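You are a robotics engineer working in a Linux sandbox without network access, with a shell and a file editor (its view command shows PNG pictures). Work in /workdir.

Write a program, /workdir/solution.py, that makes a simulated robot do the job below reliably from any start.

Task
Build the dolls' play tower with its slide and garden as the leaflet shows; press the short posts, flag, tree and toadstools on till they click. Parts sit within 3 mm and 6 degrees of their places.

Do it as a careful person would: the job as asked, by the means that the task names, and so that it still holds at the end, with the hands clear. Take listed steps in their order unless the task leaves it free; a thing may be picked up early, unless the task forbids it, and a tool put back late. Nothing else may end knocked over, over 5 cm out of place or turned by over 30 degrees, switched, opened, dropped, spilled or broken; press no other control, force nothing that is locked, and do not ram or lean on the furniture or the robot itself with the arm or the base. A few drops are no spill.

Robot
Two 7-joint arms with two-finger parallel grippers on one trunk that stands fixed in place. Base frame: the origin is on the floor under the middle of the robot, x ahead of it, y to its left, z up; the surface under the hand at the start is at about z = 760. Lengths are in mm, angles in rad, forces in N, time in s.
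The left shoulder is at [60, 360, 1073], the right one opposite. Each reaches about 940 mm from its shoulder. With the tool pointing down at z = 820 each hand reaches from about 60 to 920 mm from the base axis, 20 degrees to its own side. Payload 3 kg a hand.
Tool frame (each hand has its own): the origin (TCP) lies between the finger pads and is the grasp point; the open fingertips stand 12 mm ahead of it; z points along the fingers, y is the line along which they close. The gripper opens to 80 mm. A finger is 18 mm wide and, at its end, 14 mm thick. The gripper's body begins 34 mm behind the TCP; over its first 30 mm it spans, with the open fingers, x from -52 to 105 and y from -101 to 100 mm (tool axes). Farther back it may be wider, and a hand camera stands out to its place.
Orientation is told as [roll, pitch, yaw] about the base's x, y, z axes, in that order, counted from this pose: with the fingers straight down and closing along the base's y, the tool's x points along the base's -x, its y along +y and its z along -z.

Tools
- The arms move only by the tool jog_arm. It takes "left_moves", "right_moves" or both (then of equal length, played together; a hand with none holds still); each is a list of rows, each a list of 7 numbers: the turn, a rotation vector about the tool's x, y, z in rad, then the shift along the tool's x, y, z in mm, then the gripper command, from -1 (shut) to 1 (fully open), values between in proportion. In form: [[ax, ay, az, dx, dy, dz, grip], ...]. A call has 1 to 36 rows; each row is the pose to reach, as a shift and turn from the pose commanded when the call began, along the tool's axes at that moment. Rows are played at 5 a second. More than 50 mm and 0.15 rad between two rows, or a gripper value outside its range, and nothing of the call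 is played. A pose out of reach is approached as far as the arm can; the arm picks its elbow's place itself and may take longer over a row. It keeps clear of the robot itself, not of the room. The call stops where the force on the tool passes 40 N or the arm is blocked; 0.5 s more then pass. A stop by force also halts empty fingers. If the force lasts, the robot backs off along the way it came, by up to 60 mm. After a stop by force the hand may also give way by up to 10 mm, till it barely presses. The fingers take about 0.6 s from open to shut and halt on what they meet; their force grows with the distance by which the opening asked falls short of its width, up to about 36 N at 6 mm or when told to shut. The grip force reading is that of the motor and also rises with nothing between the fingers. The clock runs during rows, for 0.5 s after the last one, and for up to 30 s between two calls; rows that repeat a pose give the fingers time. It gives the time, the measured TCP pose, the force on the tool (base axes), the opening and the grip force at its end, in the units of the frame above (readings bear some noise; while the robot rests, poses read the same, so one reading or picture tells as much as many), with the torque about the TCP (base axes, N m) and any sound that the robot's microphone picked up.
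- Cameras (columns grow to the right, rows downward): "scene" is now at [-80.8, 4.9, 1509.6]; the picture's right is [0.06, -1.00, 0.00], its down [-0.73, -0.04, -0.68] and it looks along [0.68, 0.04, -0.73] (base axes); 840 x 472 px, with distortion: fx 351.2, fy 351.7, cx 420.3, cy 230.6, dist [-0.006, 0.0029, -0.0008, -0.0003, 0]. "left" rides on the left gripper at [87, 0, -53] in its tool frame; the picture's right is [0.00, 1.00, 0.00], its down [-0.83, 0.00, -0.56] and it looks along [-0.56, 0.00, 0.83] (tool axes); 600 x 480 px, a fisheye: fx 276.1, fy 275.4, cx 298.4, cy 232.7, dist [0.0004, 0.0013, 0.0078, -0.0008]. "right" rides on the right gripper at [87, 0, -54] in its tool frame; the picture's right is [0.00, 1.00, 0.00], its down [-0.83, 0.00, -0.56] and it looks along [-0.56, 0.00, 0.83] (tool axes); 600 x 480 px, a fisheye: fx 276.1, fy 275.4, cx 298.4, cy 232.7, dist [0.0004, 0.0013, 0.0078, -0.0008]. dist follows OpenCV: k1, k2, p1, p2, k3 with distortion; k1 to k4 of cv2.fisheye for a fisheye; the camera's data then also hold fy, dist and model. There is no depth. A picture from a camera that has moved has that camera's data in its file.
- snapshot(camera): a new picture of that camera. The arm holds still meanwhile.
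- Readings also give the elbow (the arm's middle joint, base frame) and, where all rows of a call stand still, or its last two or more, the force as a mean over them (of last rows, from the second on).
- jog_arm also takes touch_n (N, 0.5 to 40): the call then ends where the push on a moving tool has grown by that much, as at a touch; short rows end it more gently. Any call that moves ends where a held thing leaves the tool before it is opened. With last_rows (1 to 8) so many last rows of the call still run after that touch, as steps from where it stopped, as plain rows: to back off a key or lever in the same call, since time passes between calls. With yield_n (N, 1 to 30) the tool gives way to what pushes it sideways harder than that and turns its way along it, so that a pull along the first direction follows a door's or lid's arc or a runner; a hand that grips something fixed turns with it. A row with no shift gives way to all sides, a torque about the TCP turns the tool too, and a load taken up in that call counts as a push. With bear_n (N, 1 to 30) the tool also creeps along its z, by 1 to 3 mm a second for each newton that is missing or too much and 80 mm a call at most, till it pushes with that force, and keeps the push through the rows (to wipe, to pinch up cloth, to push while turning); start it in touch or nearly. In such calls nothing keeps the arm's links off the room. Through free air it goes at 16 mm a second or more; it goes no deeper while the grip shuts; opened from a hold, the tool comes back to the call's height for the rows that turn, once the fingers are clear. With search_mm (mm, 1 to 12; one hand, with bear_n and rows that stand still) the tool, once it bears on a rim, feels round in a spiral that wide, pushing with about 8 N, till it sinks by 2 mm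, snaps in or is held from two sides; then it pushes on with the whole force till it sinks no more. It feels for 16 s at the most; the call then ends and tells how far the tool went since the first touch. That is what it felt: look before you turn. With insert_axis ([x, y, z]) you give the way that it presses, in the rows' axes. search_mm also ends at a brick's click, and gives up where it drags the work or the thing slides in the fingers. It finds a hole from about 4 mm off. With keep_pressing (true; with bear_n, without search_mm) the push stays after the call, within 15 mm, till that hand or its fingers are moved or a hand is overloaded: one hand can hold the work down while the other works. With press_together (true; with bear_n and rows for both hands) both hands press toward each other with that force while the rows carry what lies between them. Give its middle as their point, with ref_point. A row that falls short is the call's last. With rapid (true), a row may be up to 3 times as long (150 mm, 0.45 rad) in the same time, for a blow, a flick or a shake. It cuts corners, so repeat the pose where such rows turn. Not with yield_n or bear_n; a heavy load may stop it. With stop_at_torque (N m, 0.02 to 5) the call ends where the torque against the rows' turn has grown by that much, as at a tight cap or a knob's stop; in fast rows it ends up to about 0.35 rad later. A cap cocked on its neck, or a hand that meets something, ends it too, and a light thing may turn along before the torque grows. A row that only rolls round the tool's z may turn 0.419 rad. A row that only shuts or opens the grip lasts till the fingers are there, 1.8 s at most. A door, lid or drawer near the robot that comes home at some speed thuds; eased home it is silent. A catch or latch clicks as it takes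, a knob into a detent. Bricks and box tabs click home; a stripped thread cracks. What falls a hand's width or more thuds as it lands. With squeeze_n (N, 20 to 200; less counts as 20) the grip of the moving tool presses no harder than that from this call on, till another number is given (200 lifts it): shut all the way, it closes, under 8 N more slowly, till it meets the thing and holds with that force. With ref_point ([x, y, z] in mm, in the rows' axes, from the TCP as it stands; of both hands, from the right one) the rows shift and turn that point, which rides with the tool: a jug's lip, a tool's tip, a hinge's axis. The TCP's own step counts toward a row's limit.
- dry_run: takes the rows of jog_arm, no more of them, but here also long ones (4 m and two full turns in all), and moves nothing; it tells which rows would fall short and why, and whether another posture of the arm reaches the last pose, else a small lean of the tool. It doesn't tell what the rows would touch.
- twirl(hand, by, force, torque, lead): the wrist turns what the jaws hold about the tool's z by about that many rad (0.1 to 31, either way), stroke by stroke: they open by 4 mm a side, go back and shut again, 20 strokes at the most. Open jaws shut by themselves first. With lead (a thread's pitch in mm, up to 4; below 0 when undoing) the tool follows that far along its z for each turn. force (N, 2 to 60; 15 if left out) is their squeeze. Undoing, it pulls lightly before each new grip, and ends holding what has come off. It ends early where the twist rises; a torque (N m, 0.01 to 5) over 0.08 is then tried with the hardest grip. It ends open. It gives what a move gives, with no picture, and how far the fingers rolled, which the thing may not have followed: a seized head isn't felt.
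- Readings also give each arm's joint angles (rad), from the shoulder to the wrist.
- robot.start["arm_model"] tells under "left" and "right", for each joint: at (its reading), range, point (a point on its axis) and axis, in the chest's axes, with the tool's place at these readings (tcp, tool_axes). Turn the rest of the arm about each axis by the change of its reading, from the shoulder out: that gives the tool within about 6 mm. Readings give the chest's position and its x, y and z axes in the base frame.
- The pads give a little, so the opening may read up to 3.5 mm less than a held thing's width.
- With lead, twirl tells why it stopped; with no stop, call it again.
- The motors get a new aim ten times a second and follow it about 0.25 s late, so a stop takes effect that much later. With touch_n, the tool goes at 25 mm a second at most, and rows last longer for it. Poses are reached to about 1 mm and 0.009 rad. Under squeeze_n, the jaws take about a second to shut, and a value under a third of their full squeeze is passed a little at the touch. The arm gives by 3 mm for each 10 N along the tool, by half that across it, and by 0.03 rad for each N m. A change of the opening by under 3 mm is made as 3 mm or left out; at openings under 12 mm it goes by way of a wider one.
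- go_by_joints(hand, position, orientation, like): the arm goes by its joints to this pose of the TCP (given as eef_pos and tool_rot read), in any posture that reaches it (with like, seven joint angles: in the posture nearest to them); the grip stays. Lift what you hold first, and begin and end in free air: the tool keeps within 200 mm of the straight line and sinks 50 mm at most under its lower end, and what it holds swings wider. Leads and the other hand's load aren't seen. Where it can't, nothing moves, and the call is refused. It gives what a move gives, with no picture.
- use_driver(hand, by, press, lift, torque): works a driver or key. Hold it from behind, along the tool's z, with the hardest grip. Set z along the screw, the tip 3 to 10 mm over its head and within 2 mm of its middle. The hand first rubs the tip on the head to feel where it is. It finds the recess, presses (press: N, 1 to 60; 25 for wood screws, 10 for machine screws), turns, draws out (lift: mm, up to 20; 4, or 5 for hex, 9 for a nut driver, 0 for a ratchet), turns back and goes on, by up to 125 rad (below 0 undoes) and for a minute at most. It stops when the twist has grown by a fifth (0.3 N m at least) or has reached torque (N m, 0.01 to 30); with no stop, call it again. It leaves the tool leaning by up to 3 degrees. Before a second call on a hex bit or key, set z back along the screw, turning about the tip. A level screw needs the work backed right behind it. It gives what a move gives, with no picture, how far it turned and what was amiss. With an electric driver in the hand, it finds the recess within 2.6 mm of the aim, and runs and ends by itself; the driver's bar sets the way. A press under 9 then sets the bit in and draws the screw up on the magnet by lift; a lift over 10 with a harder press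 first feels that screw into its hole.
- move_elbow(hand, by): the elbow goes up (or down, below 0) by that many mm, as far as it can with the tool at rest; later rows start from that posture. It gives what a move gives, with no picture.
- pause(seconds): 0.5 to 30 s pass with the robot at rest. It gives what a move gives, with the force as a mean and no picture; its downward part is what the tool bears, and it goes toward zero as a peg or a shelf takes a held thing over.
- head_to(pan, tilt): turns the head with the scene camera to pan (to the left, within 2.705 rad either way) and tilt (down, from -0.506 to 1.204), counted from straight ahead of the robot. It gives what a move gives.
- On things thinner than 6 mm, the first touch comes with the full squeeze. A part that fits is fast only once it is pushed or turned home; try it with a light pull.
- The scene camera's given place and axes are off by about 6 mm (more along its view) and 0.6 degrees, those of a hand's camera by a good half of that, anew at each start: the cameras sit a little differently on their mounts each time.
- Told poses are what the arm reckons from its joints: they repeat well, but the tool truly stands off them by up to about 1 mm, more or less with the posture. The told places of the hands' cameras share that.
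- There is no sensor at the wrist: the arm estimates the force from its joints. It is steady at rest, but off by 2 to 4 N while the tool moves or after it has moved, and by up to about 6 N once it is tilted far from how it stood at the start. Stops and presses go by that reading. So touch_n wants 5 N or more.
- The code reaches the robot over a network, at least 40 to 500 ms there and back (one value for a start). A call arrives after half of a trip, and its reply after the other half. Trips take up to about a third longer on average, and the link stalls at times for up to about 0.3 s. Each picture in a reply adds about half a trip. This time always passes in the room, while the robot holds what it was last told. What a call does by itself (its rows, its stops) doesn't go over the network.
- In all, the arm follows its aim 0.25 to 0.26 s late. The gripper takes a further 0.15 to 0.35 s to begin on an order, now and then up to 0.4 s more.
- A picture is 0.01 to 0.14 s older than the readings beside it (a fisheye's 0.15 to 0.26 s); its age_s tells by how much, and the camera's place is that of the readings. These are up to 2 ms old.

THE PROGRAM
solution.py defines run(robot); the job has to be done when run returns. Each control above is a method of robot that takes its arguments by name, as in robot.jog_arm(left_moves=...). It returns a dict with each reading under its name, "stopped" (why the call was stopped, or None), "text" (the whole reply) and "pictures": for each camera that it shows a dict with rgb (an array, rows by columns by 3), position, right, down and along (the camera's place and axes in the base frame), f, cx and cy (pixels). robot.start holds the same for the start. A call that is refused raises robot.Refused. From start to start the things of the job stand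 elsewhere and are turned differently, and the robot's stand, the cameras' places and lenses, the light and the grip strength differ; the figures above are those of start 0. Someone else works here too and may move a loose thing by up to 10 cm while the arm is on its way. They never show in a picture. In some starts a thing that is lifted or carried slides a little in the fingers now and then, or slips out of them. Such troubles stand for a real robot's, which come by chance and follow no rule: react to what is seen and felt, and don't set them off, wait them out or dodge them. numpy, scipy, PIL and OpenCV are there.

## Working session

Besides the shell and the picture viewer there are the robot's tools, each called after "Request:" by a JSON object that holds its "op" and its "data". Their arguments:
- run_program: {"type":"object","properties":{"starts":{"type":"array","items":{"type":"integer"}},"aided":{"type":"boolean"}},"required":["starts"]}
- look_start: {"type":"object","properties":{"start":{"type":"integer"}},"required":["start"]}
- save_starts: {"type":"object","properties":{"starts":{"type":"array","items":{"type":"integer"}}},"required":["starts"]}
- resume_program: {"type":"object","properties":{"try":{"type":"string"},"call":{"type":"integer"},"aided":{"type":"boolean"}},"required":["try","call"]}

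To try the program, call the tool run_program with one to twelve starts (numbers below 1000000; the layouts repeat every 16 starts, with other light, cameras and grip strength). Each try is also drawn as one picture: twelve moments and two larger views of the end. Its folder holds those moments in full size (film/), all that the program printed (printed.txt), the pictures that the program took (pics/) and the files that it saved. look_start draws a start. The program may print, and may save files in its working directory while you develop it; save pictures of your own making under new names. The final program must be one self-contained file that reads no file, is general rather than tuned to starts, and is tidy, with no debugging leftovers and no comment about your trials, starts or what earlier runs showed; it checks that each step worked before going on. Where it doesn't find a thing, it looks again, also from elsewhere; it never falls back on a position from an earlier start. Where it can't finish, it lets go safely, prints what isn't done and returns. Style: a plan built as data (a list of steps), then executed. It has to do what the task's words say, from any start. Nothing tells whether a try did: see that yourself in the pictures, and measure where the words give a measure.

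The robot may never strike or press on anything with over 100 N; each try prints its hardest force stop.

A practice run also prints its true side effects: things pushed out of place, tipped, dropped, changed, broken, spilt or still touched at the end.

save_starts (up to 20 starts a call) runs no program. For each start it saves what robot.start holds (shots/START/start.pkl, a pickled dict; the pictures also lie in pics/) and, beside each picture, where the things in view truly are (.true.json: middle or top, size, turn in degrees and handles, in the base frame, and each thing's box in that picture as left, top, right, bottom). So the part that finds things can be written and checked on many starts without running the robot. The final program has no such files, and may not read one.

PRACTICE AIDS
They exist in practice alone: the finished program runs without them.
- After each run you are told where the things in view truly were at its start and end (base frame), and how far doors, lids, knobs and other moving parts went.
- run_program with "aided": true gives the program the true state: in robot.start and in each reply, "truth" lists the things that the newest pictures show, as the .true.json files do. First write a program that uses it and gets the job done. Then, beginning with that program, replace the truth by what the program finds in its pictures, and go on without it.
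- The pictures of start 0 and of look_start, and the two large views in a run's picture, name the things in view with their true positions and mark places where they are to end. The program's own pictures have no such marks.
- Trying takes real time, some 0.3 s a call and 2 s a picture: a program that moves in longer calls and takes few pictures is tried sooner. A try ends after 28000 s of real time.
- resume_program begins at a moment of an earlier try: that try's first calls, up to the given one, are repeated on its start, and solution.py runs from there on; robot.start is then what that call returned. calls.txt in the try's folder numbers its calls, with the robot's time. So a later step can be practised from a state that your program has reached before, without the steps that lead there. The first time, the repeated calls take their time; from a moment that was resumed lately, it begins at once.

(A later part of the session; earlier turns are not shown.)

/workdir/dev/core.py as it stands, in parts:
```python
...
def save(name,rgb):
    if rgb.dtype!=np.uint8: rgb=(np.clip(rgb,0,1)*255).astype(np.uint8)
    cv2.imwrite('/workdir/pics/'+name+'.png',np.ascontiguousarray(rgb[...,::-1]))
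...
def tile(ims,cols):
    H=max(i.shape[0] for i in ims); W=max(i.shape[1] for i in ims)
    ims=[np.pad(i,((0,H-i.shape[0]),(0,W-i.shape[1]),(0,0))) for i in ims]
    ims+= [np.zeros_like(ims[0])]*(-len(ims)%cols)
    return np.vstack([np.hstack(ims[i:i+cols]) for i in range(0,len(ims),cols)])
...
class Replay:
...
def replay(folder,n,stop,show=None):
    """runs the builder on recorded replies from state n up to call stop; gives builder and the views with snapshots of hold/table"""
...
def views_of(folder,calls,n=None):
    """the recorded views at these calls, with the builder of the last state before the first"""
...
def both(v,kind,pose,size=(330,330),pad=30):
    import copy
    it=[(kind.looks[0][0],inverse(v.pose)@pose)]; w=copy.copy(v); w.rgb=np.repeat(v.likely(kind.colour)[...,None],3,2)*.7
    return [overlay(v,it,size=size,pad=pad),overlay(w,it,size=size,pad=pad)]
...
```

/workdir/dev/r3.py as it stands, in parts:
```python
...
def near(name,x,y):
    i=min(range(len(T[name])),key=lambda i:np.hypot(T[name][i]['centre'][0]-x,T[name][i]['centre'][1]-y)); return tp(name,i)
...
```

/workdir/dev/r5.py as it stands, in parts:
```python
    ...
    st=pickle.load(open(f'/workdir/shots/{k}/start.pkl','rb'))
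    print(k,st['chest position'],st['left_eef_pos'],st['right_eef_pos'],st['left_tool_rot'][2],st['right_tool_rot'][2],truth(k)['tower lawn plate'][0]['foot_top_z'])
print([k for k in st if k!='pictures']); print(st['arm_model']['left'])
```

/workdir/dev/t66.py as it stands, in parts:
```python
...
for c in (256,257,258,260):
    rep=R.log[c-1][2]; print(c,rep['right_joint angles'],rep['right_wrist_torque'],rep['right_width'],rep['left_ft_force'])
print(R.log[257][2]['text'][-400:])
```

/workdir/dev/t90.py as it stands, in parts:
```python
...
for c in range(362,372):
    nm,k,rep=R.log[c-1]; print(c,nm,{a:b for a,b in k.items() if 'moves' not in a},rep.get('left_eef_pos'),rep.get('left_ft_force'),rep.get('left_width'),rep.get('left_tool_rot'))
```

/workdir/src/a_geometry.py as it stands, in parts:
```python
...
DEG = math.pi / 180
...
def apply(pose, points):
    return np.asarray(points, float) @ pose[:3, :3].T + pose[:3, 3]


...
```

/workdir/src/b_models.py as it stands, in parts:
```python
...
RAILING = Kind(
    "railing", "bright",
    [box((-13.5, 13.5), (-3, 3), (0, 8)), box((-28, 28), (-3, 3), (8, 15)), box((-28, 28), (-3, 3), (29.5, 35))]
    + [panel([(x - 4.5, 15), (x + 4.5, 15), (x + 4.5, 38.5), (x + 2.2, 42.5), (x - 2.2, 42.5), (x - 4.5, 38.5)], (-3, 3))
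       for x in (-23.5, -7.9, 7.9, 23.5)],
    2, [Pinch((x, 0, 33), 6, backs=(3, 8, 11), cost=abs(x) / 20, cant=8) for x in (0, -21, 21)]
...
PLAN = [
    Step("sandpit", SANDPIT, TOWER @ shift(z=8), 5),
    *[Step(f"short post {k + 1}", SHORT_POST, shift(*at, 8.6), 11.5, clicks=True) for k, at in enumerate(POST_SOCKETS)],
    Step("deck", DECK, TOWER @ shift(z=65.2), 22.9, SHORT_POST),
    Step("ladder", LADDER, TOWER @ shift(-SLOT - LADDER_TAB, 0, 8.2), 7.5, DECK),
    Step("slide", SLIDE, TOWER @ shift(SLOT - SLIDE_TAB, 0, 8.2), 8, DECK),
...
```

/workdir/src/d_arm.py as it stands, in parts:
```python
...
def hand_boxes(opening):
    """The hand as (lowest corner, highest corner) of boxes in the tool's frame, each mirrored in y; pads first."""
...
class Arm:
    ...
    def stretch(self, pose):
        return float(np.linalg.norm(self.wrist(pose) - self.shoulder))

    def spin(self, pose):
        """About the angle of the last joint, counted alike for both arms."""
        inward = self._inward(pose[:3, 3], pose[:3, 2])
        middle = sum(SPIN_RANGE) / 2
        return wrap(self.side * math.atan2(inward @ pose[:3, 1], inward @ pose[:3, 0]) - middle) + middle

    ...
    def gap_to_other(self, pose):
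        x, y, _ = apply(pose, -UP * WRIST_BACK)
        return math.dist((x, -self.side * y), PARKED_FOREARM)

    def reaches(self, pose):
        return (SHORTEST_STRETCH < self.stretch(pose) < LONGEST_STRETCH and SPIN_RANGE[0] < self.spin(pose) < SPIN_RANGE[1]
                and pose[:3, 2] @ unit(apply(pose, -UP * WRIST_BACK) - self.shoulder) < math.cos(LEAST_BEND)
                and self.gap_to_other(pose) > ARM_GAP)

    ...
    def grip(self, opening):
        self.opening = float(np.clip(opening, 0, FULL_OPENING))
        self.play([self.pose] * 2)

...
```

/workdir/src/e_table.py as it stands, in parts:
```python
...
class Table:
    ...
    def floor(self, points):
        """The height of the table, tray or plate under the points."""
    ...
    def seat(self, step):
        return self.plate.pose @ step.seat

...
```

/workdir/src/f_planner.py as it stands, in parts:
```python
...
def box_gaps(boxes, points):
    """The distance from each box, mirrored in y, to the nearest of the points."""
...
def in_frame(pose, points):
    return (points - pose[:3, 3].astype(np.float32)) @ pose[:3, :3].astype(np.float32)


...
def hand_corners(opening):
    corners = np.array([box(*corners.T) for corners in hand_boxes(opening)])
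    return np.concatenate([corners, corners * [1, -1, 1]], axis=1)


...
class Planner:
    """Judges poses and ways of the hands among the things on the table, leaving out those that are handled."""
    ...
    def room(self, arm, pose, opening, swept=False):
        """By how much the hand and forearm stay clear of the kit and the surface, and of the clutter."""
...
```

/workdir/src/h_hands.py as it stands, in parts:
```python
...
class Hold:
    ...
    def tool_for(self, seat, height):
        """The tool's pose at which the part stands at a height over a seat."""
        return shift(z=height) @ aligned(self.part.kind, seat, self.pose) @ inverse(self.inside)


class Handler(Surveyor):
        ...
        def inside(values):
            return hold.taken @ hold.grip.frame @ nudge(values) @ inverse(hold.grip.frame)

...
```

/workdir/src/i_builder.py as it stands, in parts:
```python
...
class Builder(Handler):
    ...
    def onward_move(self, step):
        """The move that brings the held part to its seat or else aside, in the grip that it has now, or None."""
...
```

```bash
cd /workdir; awk '/state railing 1/{f=1} f{print}' runs/030_start95/trace.txt | grep -v "tray \|elbow" | cut -c1-220 | awk 'NR<45 || /railing|TROUBLE|state/' | head -150
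```

```text
[266] state railing 1
[266] == railing railing 1 left 8 8 (0, 0, 33) 1.9
[271] part [ 0.72  0.1   0.04 -0.   -0.    0.  ] 0.91 0.96 617
[276] hold [-0.7  0.1 -0.1] [0. 0. 0.] 0.98 1.00 276 
[276] plate [2.54 1.02 0.09] [-0.06  0.04 -0.23] 0.82 642
[276] host [-0.42 -0.42 -0.29] [-0.1   0.    0.16] 0.86 297
[276] off [-2.07  0.38 58.52] 0.5
[278] hold [-0.6  0.1 -0.1] [0.  0.1 0. ] 0.97 0.99 273 
[278] plate [0.24 0.09 0.11] [-0.06  0.02  0.23] 0.84 1254
[278] host [-0.51 -0.44 -0.17] [-0.07 -0.05  0.14] 0.81 552
[278] off [-0.17  0.06 21.93] 0.2
[280] hold [0.2 0.1 0.1] [ 0.1 -0.   0.1] 0.94 0.98 267 
[280] plate [0.39 0.34 0.19] [-0.14  0.06  0.26] 0.85 1259
[280] host [-0.3  -0.6  -0.27] [-0.11 -0.07 -0.01] 0.86 569
[280] off [ 0.69 -0.51 11.96] 0.5
[283] lined [ 0.08 -0.47 12.04] 0.5
[284] sunk [-0.52 -0.67  6.34] [0.7 2.2 0.1]
[287] sunk [-0.02 -0.77  0.44] [-0.7  1.2  0.7]
[291] released 0.82 0.81 307 0.36 0.45 214
[293] plate [-0.69 -0.71 -0.61] [-0.08 -0.03 -0.05] 0.89 1391
[293] placed railing 1 [ 0.79  0.6  -1.36] [-0.04  0.42 -0.25] 0.76 0.83 475 plate [620.16 -63.26 760.  ]
[293] gaps [2.42 1.15]
[293] state railing 2
[293] == railing railing 2 left 16 16 (0, 0, 33) 4.3
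[297] part [-0.04  0.04  0.06  0.    0.   -0.  ] 0.92 0.94 590
[303] hold [-0.5  0.  -0. ] [-0.  -0.2 -0.1] 0.98 1.00 242 
[303] plate [ 0.52  0.75 -0.18] [-0.06  0.02  0.02] 0.81 594
[303] host [-0.29  0.19  0.01] [-0.02 -0.01 -0.22] 0.83 271
[303] off [ 0.12  0.21 55.93] 0.1
[305] hold [-0.6  0.  -0.1] [-0.1 -0.3 -0.1] 0.99 1.00 242 
[305] plate [-0.05  0.1  -0.16] [-0.12  0.05  0.02] 0.86 1259
[305] host [-0.07  0.17  0.09] [-0.03 -0.03 -0.3 ] 0.78 474
[305] off [-0.43  0.42 21.96] 0.1
[307] hold [-0.5  0.1 -0.3] [ 0.1 -0.1 -0. ] 0.95 1.00 238 
[307] plate [ 0.09  0.04 -0.01] [-0.1   0.06 -0.04] 0.85 1290
[307] host [-0.01  0.15 -0.08] [ 0.02 -0.05 -0.39] 0.76 436
[307] off [ 0.13  0.37 12.16] 0.6
[310] lined [ 0.54  0.16 12.53] 0.5
[311] sunk [ 0.94 -0.04  7.23] [-2.3  2.9  0.8]
[313] sunk [ 0.16 -0.13  6.63] [-1.9  1.9  1.5]
[314] search 2 [ 0.06  0.28 -0.07] stopped in row 2 (left hand): it sank and bears again, or is held from two sides; the commanded pose is now the measured one
[315] sunk [ 0.16  0.18 -0.07] [-2.3  3.8  1.7]
[319] released 0.95 0.99 305 0.19 0.35 47
[321] plate [-0.1  -0.7  -0.63] [-0.13  0.04 -0.1 ] 0.9 1471
[321] placed railing 2 [ 1.25  0.08 -4.14] [ 0.05  0.52 -0.02] 0.65 0.78 305 plate [620.6  -63.14 760.  ]
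[330] placed railing 1 [0.64 0.85 0.42] [-0.01  0.33 -0.05] 0.62 0.73 393 plate [617.96 -64.46 760.  ]
[330] placed railing 2 [ 0.85  0.14 -0.35] [-0.05 -0.05  0.22] 0.52 0.73 348 plate [617.96 -64.46 760.  ]
[330] state tall post 1
[350] state tall post 2
[373] state tall post 3
[398] state tall post 4
[421] state roof
[441] state trunk
[467] state flag
[489] state toadstool 1
[516] state toadstool 2
[539] state crown
[570] placed railing 1 [-1.03  1.66 -0.54] [-0.68 -0.38 -0.53] 0.15 0.86 46 plate [615.48 -65.03 760.  ]
[570] placed railing 2 [ 0.01  0.23 -2.9 ] [ 0.01 -0.03 -0.55] 0.41 0.81 22 plate [615.48 -65.03 760.  ]
[570] placed railing 1 [-1.72  1.79 -1.19] [-0.86 -0.7   1.96] 0.24 0.85 74 plate [615.48 -65.02 760.  ]
[579] placed railing 1 [-0.2   0.24 -4.1 ] [-0.21 -0.12  4.23] 0.35 0.8 78 plate [615.53 -65.04 760.  ]
[579] state railing 1
[579] TROUBLE no hand can bring the part to its place
[597] locate railing [ 628. -198.  784.] | 55 [ 617. -214.  778.] 161 0.38 0.83 | 50 [ 618. -201.  742.] 28 0.35 0.78 | 31 [ 614. -204.  788.] 157 0.30 0.73
[608] locate railing [622.  73. 783.] | 190 [616.  89. 793.] 149 0.61 0.90 | 186 [626.  65. 754.] 31 0.62 0.89 | 177 [607.  72. 763.] 52 0.59 0.85
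[617] locate railing [574.  75. 779.] | 68 [560.  78. 784.] 127 0.44 0.86 | 62 [585.  86. 788.] 152 0.39 0.82 | 60 [583.  73. 746.] 17 0.38 0.95
[629] still there railing
[629] TROUBLE no hand can bring the part to its place
[647] locate railing [ 627. -198.  784.] | 51 [ 640. -213.  776.] 148 0.38 0.78 | 49 [ 609. -214.  775.] 133 0.36 0.73 | 49 [ 604. -202.  744.] 36 0.35 0.76
[659] locate railing [624.  73. 783.] | 123 [616.  71. 762.] 47 0.53 0.85 | 61 [620.  89. 793.] 150 0.35 0.92 | 51 [648.  79. 779.] 133 0.40 0.89
[668] locate railing [576.  74. 779.] | 126 [580.  89. 793.] 151 0.51 0.80 | 65 [568.  89. 779.] 142 0.41 0.86 | 51 [584.  72. 747.] 18 0.35 0.94
[690] locate railing [ 668. -201.  779.] | 39 [ 679. -200.  743.] 43 0.30 0.72 | 38 [ 656. -217.  778.] 142 0.30 0.70 | 37 [ 655. -203.  783.] 154 0.30 0.72
[700] locate railing [ 576. -202.  784.] | 59 [ 551. -218.  780.] 142 0.40 0.84 | 41 [ 576. -217.  785.] 153 0.33 0.86 | 24 [ 555. -203.  790.] 137 0.26 0.66
[726] locate railing [675.  69. 778.] | 238 [679.  65. 759.] 32 0.76 0.94 | 201 [668.  68. 762.] 43 0.68 0.91 | 197 [653.  73. 770.] 66 0.67 0.88
[735] locate railing [902.  81. 794.] | 85 [919.  58. 790.] 90 0.45 0.63 | 47 [916.  84. 800.] 91 0.34 0.56 | 35 [922. 107. 790.] 89 0.34 0.56
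[744] locate railing [878.  53. 911.] | 42 [901.  44. 888.] 65 0.30 0.49 | 8 [880.  54. 892.] 18 0.16 0.38 | 8 [878.  32. 904.] 88 0.18 0.36
[762] locate railing [598.  83. 772.] | 62 [587.  68. 752.] 30 0.38 0.85 | 62 [588.  88. 784.] 159 0.39 0.92 | 53 [593.  88. 785.] 159 0.36 0.95
[771] locate railing [554.  45. 875.] | 5 [575.  34. 876.] 99 0.16 0.25 | 4 [558.  34. 890.] 169 0.14 0.26 | 4 [520.  40. 871.] 62 0.14 0.20
[790] locate railing [681.  81. 771.] | 58 [706.  73. 777.] 127 0.43 0.84 | 57 [714.  63. 753.] 77 0.43 0.85 | 53 [655.  85. 772.] 109 0.44 0.85
[799] locate railing [902. 102. 785.] | 4 [918. 132. 779.] 90 0.10 0.32 | 4 [925. 107. 762.] 45 0.11 0.36 | 3 [900.  99. 769.] 66 0.12 0.37
[808] locate railing [888. 120. 795.] | 13 [873. 100. 811.] 112 0.21 0.48 | 12 [884. 147. 797.] 71 0.20 0.47 | 10 [879. 143. 808.] 105 0.19 0.45
[829] locate railing [ 595. -209.  772.] | 88 [ 587. -218.  783.] 153 0.53 0.83 | 79 [ 593. -215.  779.] 151 0.49 0.90 | 67 [ 605. -207.  763.] 93 0.48 0.81
[838] locate railing [ 583. -374.  833.] | 1 [ 569. -378.  833.] 85 0.08 0.11 | 0 [ 571. -370.  836.] 77 0.07 0.10 | 0 [ 569. -358.  841.] 94 0.07 0.10
[856] locate railing [ 569. -212.  773.] | 108 [ 565. -218.  783.] 156 0.50 0.84 | 80 [ 562. -203.  746.] 24 0.43 0.79 | 76 [ 578. -217.  782.] 144 0.41 0.83
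[865] locate railing [ 915. -252.  778.] | 0 [ 917. -263.  786.] 108 0.00 0.00 | 0 [ 929. -222.  773.] 73 0.00 0.00 | 0 [ 931. -221.  779.] 90 0.00 0.00
[874] locate railing [ 915. -291.  780.] | 0 [ 937. -267.  776.] 43 0.03 0.10 | 0 [ 943. -262.  792.] 90 0.02 0.07 | 0 [ 905. -270.  810.] 141 0.02 0.10
[883] faint railing 0.66 0.86 141
[883] TROUBLE no hand can bring the part to its place
[892] still there railing
[892] TROUBLE no hand can bring the part to its place
[910] locate railing [ 627. -198.  784.] | 60 [ 623. -215.  780.] 148 0.41 0.83 | 49 [ 629. -215.  778.] 158 0.36 0.82 | 39 [ 606. -203.  746.] 36 0.33 0.74
[922] locate railing [624.  74. 784.] | 223 [633.  68. 759.] 34 0.66 0.87 | 220 [632.  90. 796.] 149 0.66 0.91 | 211 [623.  68. 759.] 34 0.64 0.90
[931] locate railing [577.  75. 779.] | 79 [580.  89. 792.] 153 0.39 0.82 | 74 [556.  80. 767.] 88 0.48 0.87 | 70 [585.  86. 788.] 149 0.38 0.83
[952] locate railing [ 667. -202.  779.] | 39 [ 669. -217.  782.] 154 0.30 0.70 | 38 [ 652. -215.  740.] 33 0.29 0.72 | 34 [ 674. -201.  747.] 39 0.28 0.67
[962] locate railing [ 576. -202.  784.] | 75 [ 572. -203.  745.] 19 0.45 0.90 | 72 [ 579. -216.  782.] 139 0.41 0.88 | 64 [ 546. -215.  782.] 133 0.40 0.81
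[987] locate railing [673.  69. 781.] | 48 [699.  74. 778.] 124 0.41 0.99 | 48 [658.  60. 752.] 47 0.38 0.85 | 47 [665.  91. 782.] 134 0.39 0.83
[1002] locate railing [903.  81. 794.] | 38 [921.  56. 789.] 87 0.35 0.58 | 37 [929.  90. 788.] 81 0.34 0.61 | 35 [922. 107. 791.] 93 0.33 0.56
[1021] locate railing [598.  83. 771.] | 73 [568.  82. 759.] 90 0.48 0.85 | 70 [590.  87. 783.] 159 0.42 0.95 | 65 [591.  88. 785.] 160 0.40 0.96
[1030] locate railing [556.  45. 873.] | 6 [589.  30. 885.] 107 0.17 0.25 | 6 [542.  38. 869.] 73 0.17 0.26 | 5 [542.  40. 877.] 115 0.15 0.29
[1048] locate railing [680.  80. 771.] | 65 [669.  67. 755.] 56 0.46 0.82 | 46 [696.  83. 785.] 148 0.40 0.83 | 45 [695.  64. 750.] 32 0.40 0.73
[1058] locate railing [899. 103. 786.] | 5 [899.  97. 781.] 95 0.14 0.29 | 4 [899.  88. 783.] 79 0.13 0.26 | 4 [926. 116. 770.] 79 0.11 0.32
[1079] locate railing [ 595. -209.  773.] | 75 [ 598. -213.  776.] 128 0.49 0.83 | 71 [ 593. -199.  743.] 25 0.42 0.89 | 70 [ 595. -216.  780.] 148 0.45 0.92
[1088] locate railing [ 582. -373.  834.] | 1 [ 559. -362.  849.] 110 0.06 0.12 | 1 [ 576. -380.  825.] 77 0.08 0.11 | 1 [ 608. -372.  830.] 54 0.07 0.10
[1106] locate railing [ 570. -212.  772.] | 75 [ 561. -202.  746.] 26 0.41 0.82 | 74 [ 547. -206.  753.] 72 0.46 0.75 | 67 [ 557. -218.  782.] 147 0.41 0.81
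[1115] locate railing [ 912. -248.  779.] | 0 [ 921. -247.  795.] 127 0.01 0.01 | 0 [ 911. -239.  766.] 0 0.01 0.00 | 0 [ 910. -237.  766.] 2 0.01 0.00
[1124] locate railing [ 915. -287.  779.] | 0 [ 907. -289.  802.] 115 0.03 0.10 | 0 [ 904. -280.  809.] 125 0.03 0.09 | 0 [ 914. -273.  816.] 180 0.02 0.07
[1133] faint railing 0.66 0.86 145
[1133] TROUBLE no hand can bring the part to its place
[1142] still there railing
[1142] TROUBLE no hand can bring the part to its place
[1151] still there railing
[1151] TROUBLE no hand can bring the part to its place
[1160] still there railing
[1160] TROUBLE no hand can bring the part to its place
[1180] locate railing [621.  74. 782.] | 81 [624.  88. 791.] 152 0.44 0.91 | 77 [617.  78. 801.] 150 0.41 0.77 | 54 [636.  87. 775.] 64 0.38 0.70
[1193] locate railing [ 628. -198.  783.] | 50 [ 638. -217.  782.] 155 0.37 0.74 | 43 [ 618. -202.  743.] 21 0.33 0.75 | 40 [ 611. -203.  744.] 34 0.33 0.72
[1205] locate railing [579.  74. 779.] | 147 [582.  89. 791.] 151 0.53 0.81 | 83 [581.  89. 791.] 152 0.42 0.81 | 82 [556.  80. 767.] 87 0.51 0.86
[1227] locate railing [ 668. -201.  780.] | 30 [ 669. -217.  789.] 159 0.28 0.62 | 30 [ 651. -217.  781.] 142 0.27 0.66 | 28 [ 654. -215.  740.] 29 0.25 0.67
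[1236] locate railing [ 576. -202.  784.] | 63 [ 578. -215.  781.] 142 0.39 0.86 | 47 [ 572. -203.  745.] 19 0.35 0.90 | 46 [ 591. -212.  775.] 123 0.37 0.83
[1258] locate railing [676.  69. 781.] | 259 [668.  65. 756.] 32 0.77 0.97 | 227 [664.  65. 757.] 33 0.71 0.96 | 210 [650.  85. 789.] 128 0.70 0.91
[1267] locate railing [901.  82. 797.] | 125 [925.  73. 796.] 147 0.48 0.82 | 93 [912.  43. 797.] 123 0.46 0.66 | 75 [921. 101. 790.] 91 0.43 0.62
[1284] locate railing [599.  83. 772.] | 64 [580.  90. 782.] 145 0.39 0.92 | 59 [601.  84. 780.] 151 0.40 0.87 | 53 [614.  78. 771.] 119 0.40 0.84
[1293] locate railing [557.  45. 870.] | 7 [587.  29. 885.] 113 0.18 0.27 | 6 [543.  38. 881.] 125 0.17 0.29 | 6 [579.  37. 856.] 47 0.16 0.29
[1311] locate railing [681.  81. 771.] | 134 [675.  65. 758.] 41 0.52 0.80 | 48 [656.  87. 772.] 113 0.42 0.84 | 38 [700.  81. 782.] 147 0.36 0.80
[1321] locate railing [899. 103. 786.] | 8 [928. 121. 756.] 50 0.15 0.39 | 7 [905.  93. 778.] 49 0.15 0.40 | 5 [887.  99. 797.] 77 0.12 0.32
[1341] locate railing [ 594. -209.  773.] | 77 [ 589. -216.  781.] 154 0.48 0.90 | 73 [ 590. -218.  783.] 153 0.49 0.82 | 67 [ 599. -199.  744.] 32 0.43 0.85
[1350] locate railing [ 581. -373.  833.] | 0 [ 570. -376.  829.] 72 0.08 0.09 | 0 [ 579. -373.  829.] 36 0.06 0.09 | 0 [ 577. -359.  859.] 154 0.06 0.10
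[1368] locate railing [ 568. -212.  772.] | 83 [ 557. -218.  784.] 153 0.44 0.79 | 74 [ 579. -216.  781.] 141 0.40 0.84 | 69 [ 576. -217.  783.] 148 0.39 0.85
[1377] locate railing [ 911. -248.  779.] | 0 [ 935. -236.  775.] 90 0.01 0.01 | 0 [ 933. -258.  784.] 107 0.01 0.00 | 0 [ 908. -219.  779.] 90 0.01 0.00
[1386] locate railing [ 916. -321.  780.] | 0 [ 919. -319.  754.] 36 0.00 0.00 | 0 [ 929. -329.  771.] 90 0.00 0.00 | 0 [ 938. -328.  763.] 55 0.00 0.00
[1395] faint railing 0.67 0.86 146
[1395] TROUBLE no hand can bring the part to its place
[1404] still there railing
[1404] TROUBLE no hand can bring the part to its place
[1413] still there railing
[1413] TROUBLE no hand can bring the part to its place
[1431] locate railing [ 628. -198.  784.] | 25 [ 604. -216.  781.] 133 0.26 0.65 | 21 [ 605. -203.  746.] 39 0.25 0.64 | 18 [ 622. -207.  753.] 11 0.23 0.62
[1443] locate railing [625.  73. 784.] | 154 [633.  87. 792.] 149 0.57 0.90 | 145 [600.  87. 789.] 121 0.56 0.79 | 62 [660.  80. 769.] 103 0.46 0.91
[1453] locate railing [575.  74. 779.] | 160 [568.  77. 770.] 63 0.55 0.80 | 69 [553.  77. 767.] 88 0.47 0.79 | 67 [568.  73. 744.] 28 0.43 0.87
[1475] locate railing [ 668. -201.  779.] | 23 [ 654. -217.  778.] 142 0.24 0.61 | 20 [ 667. -217.  789.] 162 0.23 0.57 | 20 [ 653. -201.  782.] 142 0.21 0.57
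[1484] locate railing [ 576. -202.  784.] | 70 [ 556. -204.  746.] 33 0.44 0.90 | 70 [ 568. -203.  745.] 21 0.43 0.92 | 70 [ 568. -204.  746.] 21 0.43 0.88
[1504] locate railing [677.  69. 781.] | 175 [648.  84. 788.] 118 0.67 0.87 | 69 [683.  64. 753.] 50 0.48 0.99 | 65 [702.  73. 776.] 119 0.49 0.98
[1518] locate railing [903.  81. 795.] | 49 [917.  83. 800.] 90 0.35 0.55 | 40 [921. 101. 791.] 90 0.36 0.56 | 39 [920.  57. 789.] 85 0.35 0.57
[1537] locate railing [600.  83. 772.] | 68 [616.  79. 772.] 120 0.45 0.84 | 61 [588.  90. 786.] 152 0.38 0.90 | 54 [593.  88. 786.] 145 0.36 0.83
[1546] locate railing [555.  45. 872.] | 8 [541.  38. 867.] 71 0.20 0.28 | 6 [584.  32. 880.] 97 0.17 0.27 | 4 [544.  36. 885.] 120 0.14 0.31
[1564] locate railing [680.  80. 771.] | 66 [697.  81. 782.] 146 0.47 0.87 | 52 [692.  76. 764.] 91 0.43 0.86 | 43 [673.  71. 746.] 35 0.38 0.88
[1574] locate railing [898. 103. 786.] | 4 [912.  87. 764.] 85 0.14 0.36 | 3 [897. 108. 765.] 50 0.12 0.43 | 3 [899.  90. 781.] 95 0.12 0.22
[1583] locate railing [894. 165. 797.] | 7 [900. 145. 792.] 68 0.15 0.40 | 3 [890. 160. 796.] 61 0.11 0.32 | 3 [868. 169. 829.] 132 0.10 0.31
[1603] locate railing [ 594. -209.  772.] | 90 [ 573. -217.  782.] 151 0.51 0.93 | 86 [ 587. -217.  783.] 155 0.52 0.92 | 81 [ 604. -207.  766.] 115 0.53 0.84
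[1612] locate railing [ 582. -373.  833.] | 1 [ 570. -381.  833.] 85 0.10 0.13 | 0 [ 581. -393.  806.] 27 0.07 0.09 | 0 [ 566. -366.  847.] 133 0.07 0.10
```

View /workdir/runs/030_start94/film.png

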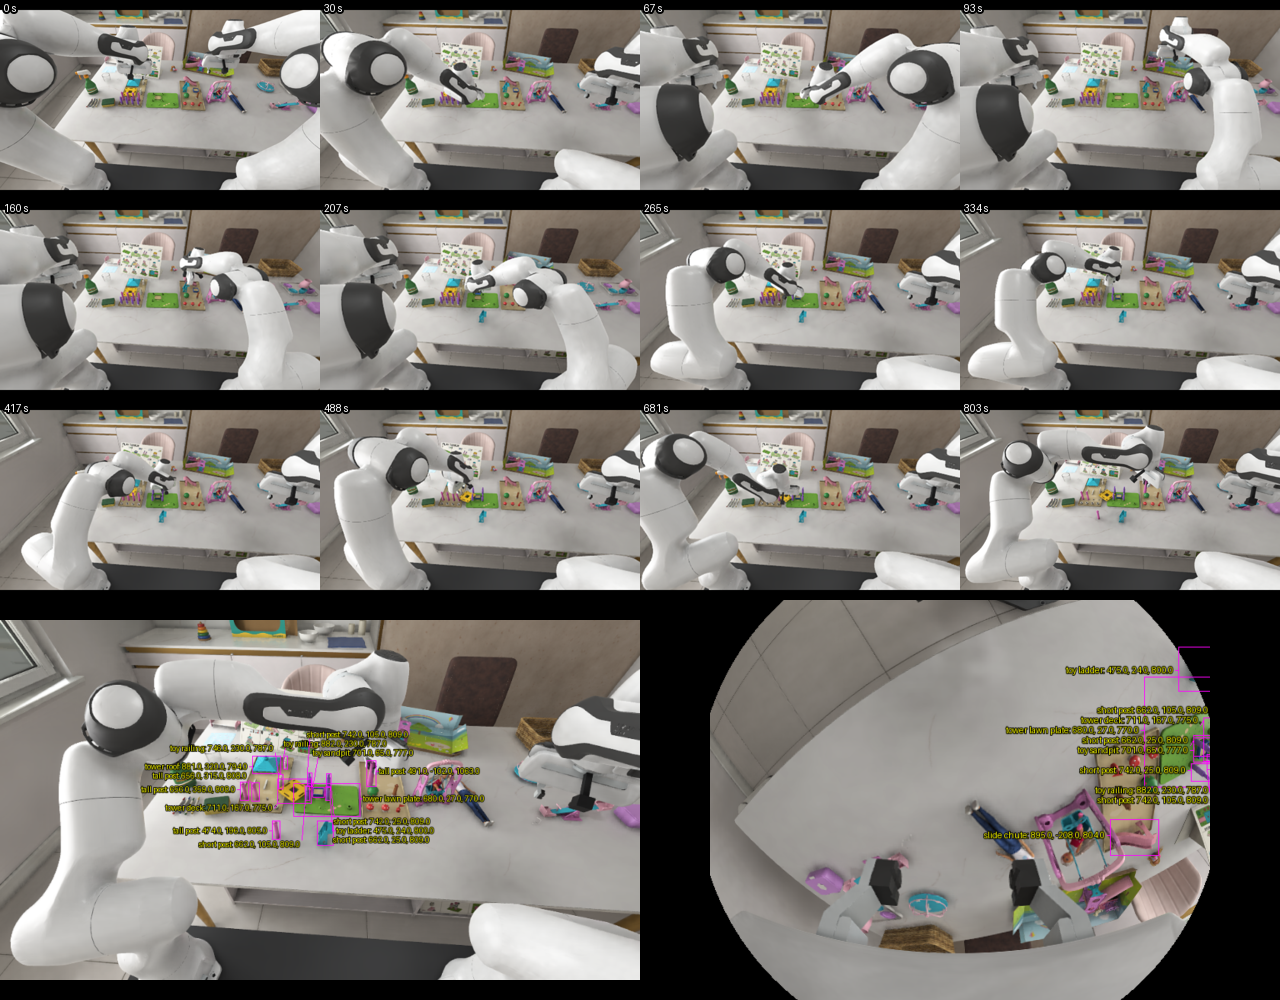

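```bash
cd /workdir/dev; cat > t95.py <<'EOF'
from core import *
_c=Planner.room
b,seen=replay('030_start72',56,84)
h=b.hold; T=b.table; st=PLAN[0]
print(h.grip.pinch,h.grip.opening,h.inside[:3,3],h.arm.name)
tool=h.tool_for(T.seat(st),0); P=Planner(T,h.part)
print(tool, h.arm.reaches(tool), P.room(h.arm,tool,h.grip.opening), h.arm.stretch(tool), h.arm.spin(tool)/DEG, h.arm.gap_to_other(tool))
corners=apply(tool,hand_corners(h.grip.opening)); print((corners[...,2]-T.floor(corners)).min(1))
print(box_gaps(hand_boxes(h.grip.opening),in_frame(tool,P.near(tool)[0])))
m=b.onward_move(st); print(m.put.tool,m.put.cost)
EOF
python t95.py 2>&1 | tail -22; cat > t96.py <<'EOF'
from core import *
f='030_start84'
st=[s for s in PLAN if s.name=='railing 2'][0]
calls=[312,327,339,341,345,347,349,351]
b,vs=views_of(f,calls,351); T=b.table; ims=[]
for c,v in zip(calls,vs):
    im=both(v,RAILING,T.seat(st),size=(380,380),pad=20)[0]; cv2.putText(im,str(c),(4,16),0,.6,(255,0,0),2); ims.append(im)
save('v',tile(ims,4))
R=Replay(f)
for c in list(range(313,321))+list(range(329,339)):
    nm,k,rep=R.log[c-1]; print(c,nm,{a:b for a,b in k.items() if 'moves' not in a and 'axis' not in a},rep.get('left_eef_pos'),rep.get('left_ft_force'),rep.get('left_wrist_torque'),rep.get('left_width'),rep.get('left_tool_rot'))
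print(R.log[333][2]['text'][:900])
EOF
python t96.py
```

```text
hold [ 0.   0.1 -0.4] [ 0.  -0.4 -0.2] 0.82 0.88 555 
off [ 0.09 -0.08  4.41] 0.3
sunk [-0.01  0.06  0.65] [-1.   0.1  0.1]
released 0.82 1.00 448 0.08 0.25 53
== sandpit sandpit right 0 0 (8, 0, 13) 43.2
part [-0.01  0.13 -0.04 -0.   -0.    0.  ] 0.78 0.99 450
hold [-1.2 -0.2  0.4] [-0.   1.1 -0.2] 0.90 1.00 302 
plate [ 0.01 -0.01 -0.31] [-0.03  0.09  0.02] 0.89 797
off [-1.6  -0.21 55.04] 1.1
sandpit: the part has slid, so that the hand has no room
TROUBLE the part has slid, so that the hand has no room
Pinch(point=(8, 0, 13), width=44, yaws=(0,), backs=(7, 9, 10.5), cost=1.0, cant=0.0, tilts=(0, 180), corner=0.0) 55 [ 7.72 -0.15 22.64] right
[[  1.    -0.05  -0.02 725.97]
 [ -0.05  -1.     0.    62.05]
 [ -0.02   0.    -1.   790.79]
 [  0.     0.     0.     1.  ]] True (4.427862167358398, 22.0) 707.6288940299225 -144.86507549788288 654.0761727402165
[ 10.6   29.57  37.55  56.31  97.11  67.16  67.33 102.38 133.84 181.81]
[ 5.93 22.34 28.8  30.   30.   30.   30.   30.   30.   30.  ]
[[  1.    -0.05  -0.02 725.97]
 [ -0.05  -1.     0.    62.05]
 [ -0.02   0.    -1.   790.79]
 [  0.     0.     0.     1.  ]] 2.3593574893943217
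313 jog_arm {} [694.2, 3.4, 874.2] [2.1, 0.3, 1.6] [0.09, 0.13, 0.1] 6.1 [-0.006, -0.284, -1.567]
314 jog_arm {} [694.9, 2.4, 874.3] [3.2, -0.1, -0.5] [0.09, 0.38, 0.04] 6.1 [0.005, -0.278, -1.56]
315 jog_arm {} [694.9, 2.8, 874.6] [2.9, 0.6, 1.0] [0.04, 0.22, 0.13] 6.1 [-0.004, -0.286, -1.567]
316 jog_arm {'touch_n': 6} [694.9, 2.7, 869.8] [2.6, -0.3, 2.0] [0.03, 0.36, 0.15] 6.1 [-0.003, -0.292, -1.569]
317 jog_arm {'touch_n': np.float64(10.0)} [694.7, 3.7, 868.9] [2.1, 0.3, 1.8] [-0.06, 0.22, 0.09] 6.1 [0.0, -0.29, -1.569]
318 jog_arm {'touch_n': 6} [694.7, 3.8, 868.7] [2.9, 0.7, 0.9] [-0.12, 0.24, 0.09] 6.1 [0.0, -0.29, -1.569]
319 jog_arm {'bear_n': 10, 'search_mm': 2} [693.8, 7.3, 862.6] [2.7, 2.4, 1.0] [-0.26, 0.17, 0.12] 6.1 [0.012, -0.395, -1.566]
320 jog_arm {} [693.8, 7.2, 862.6] [3.0, 2.4, 0.6] [-0.27, 0.15, 0.11] 6.1 [0.012, -0.395, -1.566]
329 jog_arm {} [695.8, 2.7, 873.2] [1.7, 1.3, 0.7] [-0.17, 0.18, 0.14] 6.1 [0.0, -0.278, -1.551]
330 jog_arm {} [695.4, 2.1, 873.5] [3.0, 1.0, 1.1] [-0.01, 0.27, 0.12] 6.1 [0.009, -0.279, -1.562]
331 jog_arm {'touch_n': 6} [694.8, 1.5, 868.3] [2.2, 0.9, 0.8] [-0.05, 0.39, 0.1] 6.1 [0.007, -0.279, -1.562]
332 jog_arm {'touch_n': np.float64(11.2)} [694.4, 1.5, 867.6] [2.3, 1.1, 0.4] [-0.08, 0.32, 0.04] 6.1 [0.009, -0.285, -1.565]
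333 jog_arm {'touch_n': 6} [694.8, 0.8, 867.2] [2.2, 1.4, 0.2] [-0.21, 0.2, 0.06] 6.1 [0.009, -0.285, -1.565]
334 jog_arm {'bear_n': 10, 'search_mm': 2} [694.6, 0.9, 864.1] [-0.5, 5.5, 10.1] [-0.44, 0.21, 0.02] 6.1 [0.007, -0.29, -1.592]
335 jog_arm {'touch_n': 6} [695.3, 0.6, 863.8] [1.0, 2.0, 2.4] [-0.16, 0.21, 0.08] 6.1 [0.01, -0.288, -1.604]
336 jog_arm {'touch_n': np.float64(6.6)} [694.3, 0.1, 863.9] [1.6, 3.2, 2.4] [-0.08, 0.24, 0.11] 6.1 [0.007, -0.288, -1.602]
337 jog_arm {} [694.0, -0.9, 863.2] [3.0, 1.0, 0.8] [-0.12, 0.3, 0.15] 17.0 [0.009, -0.28, -1.602]
338 jog_arm {'touch_n': 9.0} [694.7, 11.8, 906.8] [2.6, 0.5, 0.8] [0.06, 0.14, -0.09] 17.0 [0.009, -0.28, -1.602]
clock: 776.4
left_eef_pos: [694.6, 0.9, 864.1]
left_tool_rot: [0.007, -0.29, -1.592]
left_ft_force: [-0.5, 5.5, 10.1]
left_mean force: [2.04, 2.62, 8.22]
left_wrist_torque: [-0.44, 0.21, 0.02]
left_width: 6.1
left_grip_force: 35.5
left_joint angles: [0.654, 0.761, -0.222, 1.536, 0.583, 0.799, -1.489]
left_elbow: [289.8, 205.9, 1245.9]
right_eef_pos: [379.4, -519.7, 1100.4]
right_tool_rot: [-0.002, 0.0, -0.464]
right_ft_force: [-0.2, -1.5, -1.2]
right_mean force: [-0.09, -1.09, -0.92]
right_wrist_torque: [0.17, -0.05, -0.11]
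right_width: 15.3
right_grip_force: 0.0
right_joint angles: [-0.138, -0.648, -0.284, 2.581, -0.185, 1.196, 0.166]
right_elbow: [-68.9, -364.8, 1372.9]
left joints allow a turn about the tool's z of: [2.793, -3.665]
the left tool went since the first touch: [-0.4, 0.1, -2.9]
chest position: [-0.2, 0.1, 1073.0]
chest axes: [[1.0, 0.0, 0.0003], [0.0, 1.0, -0.0001], [-0.0
```

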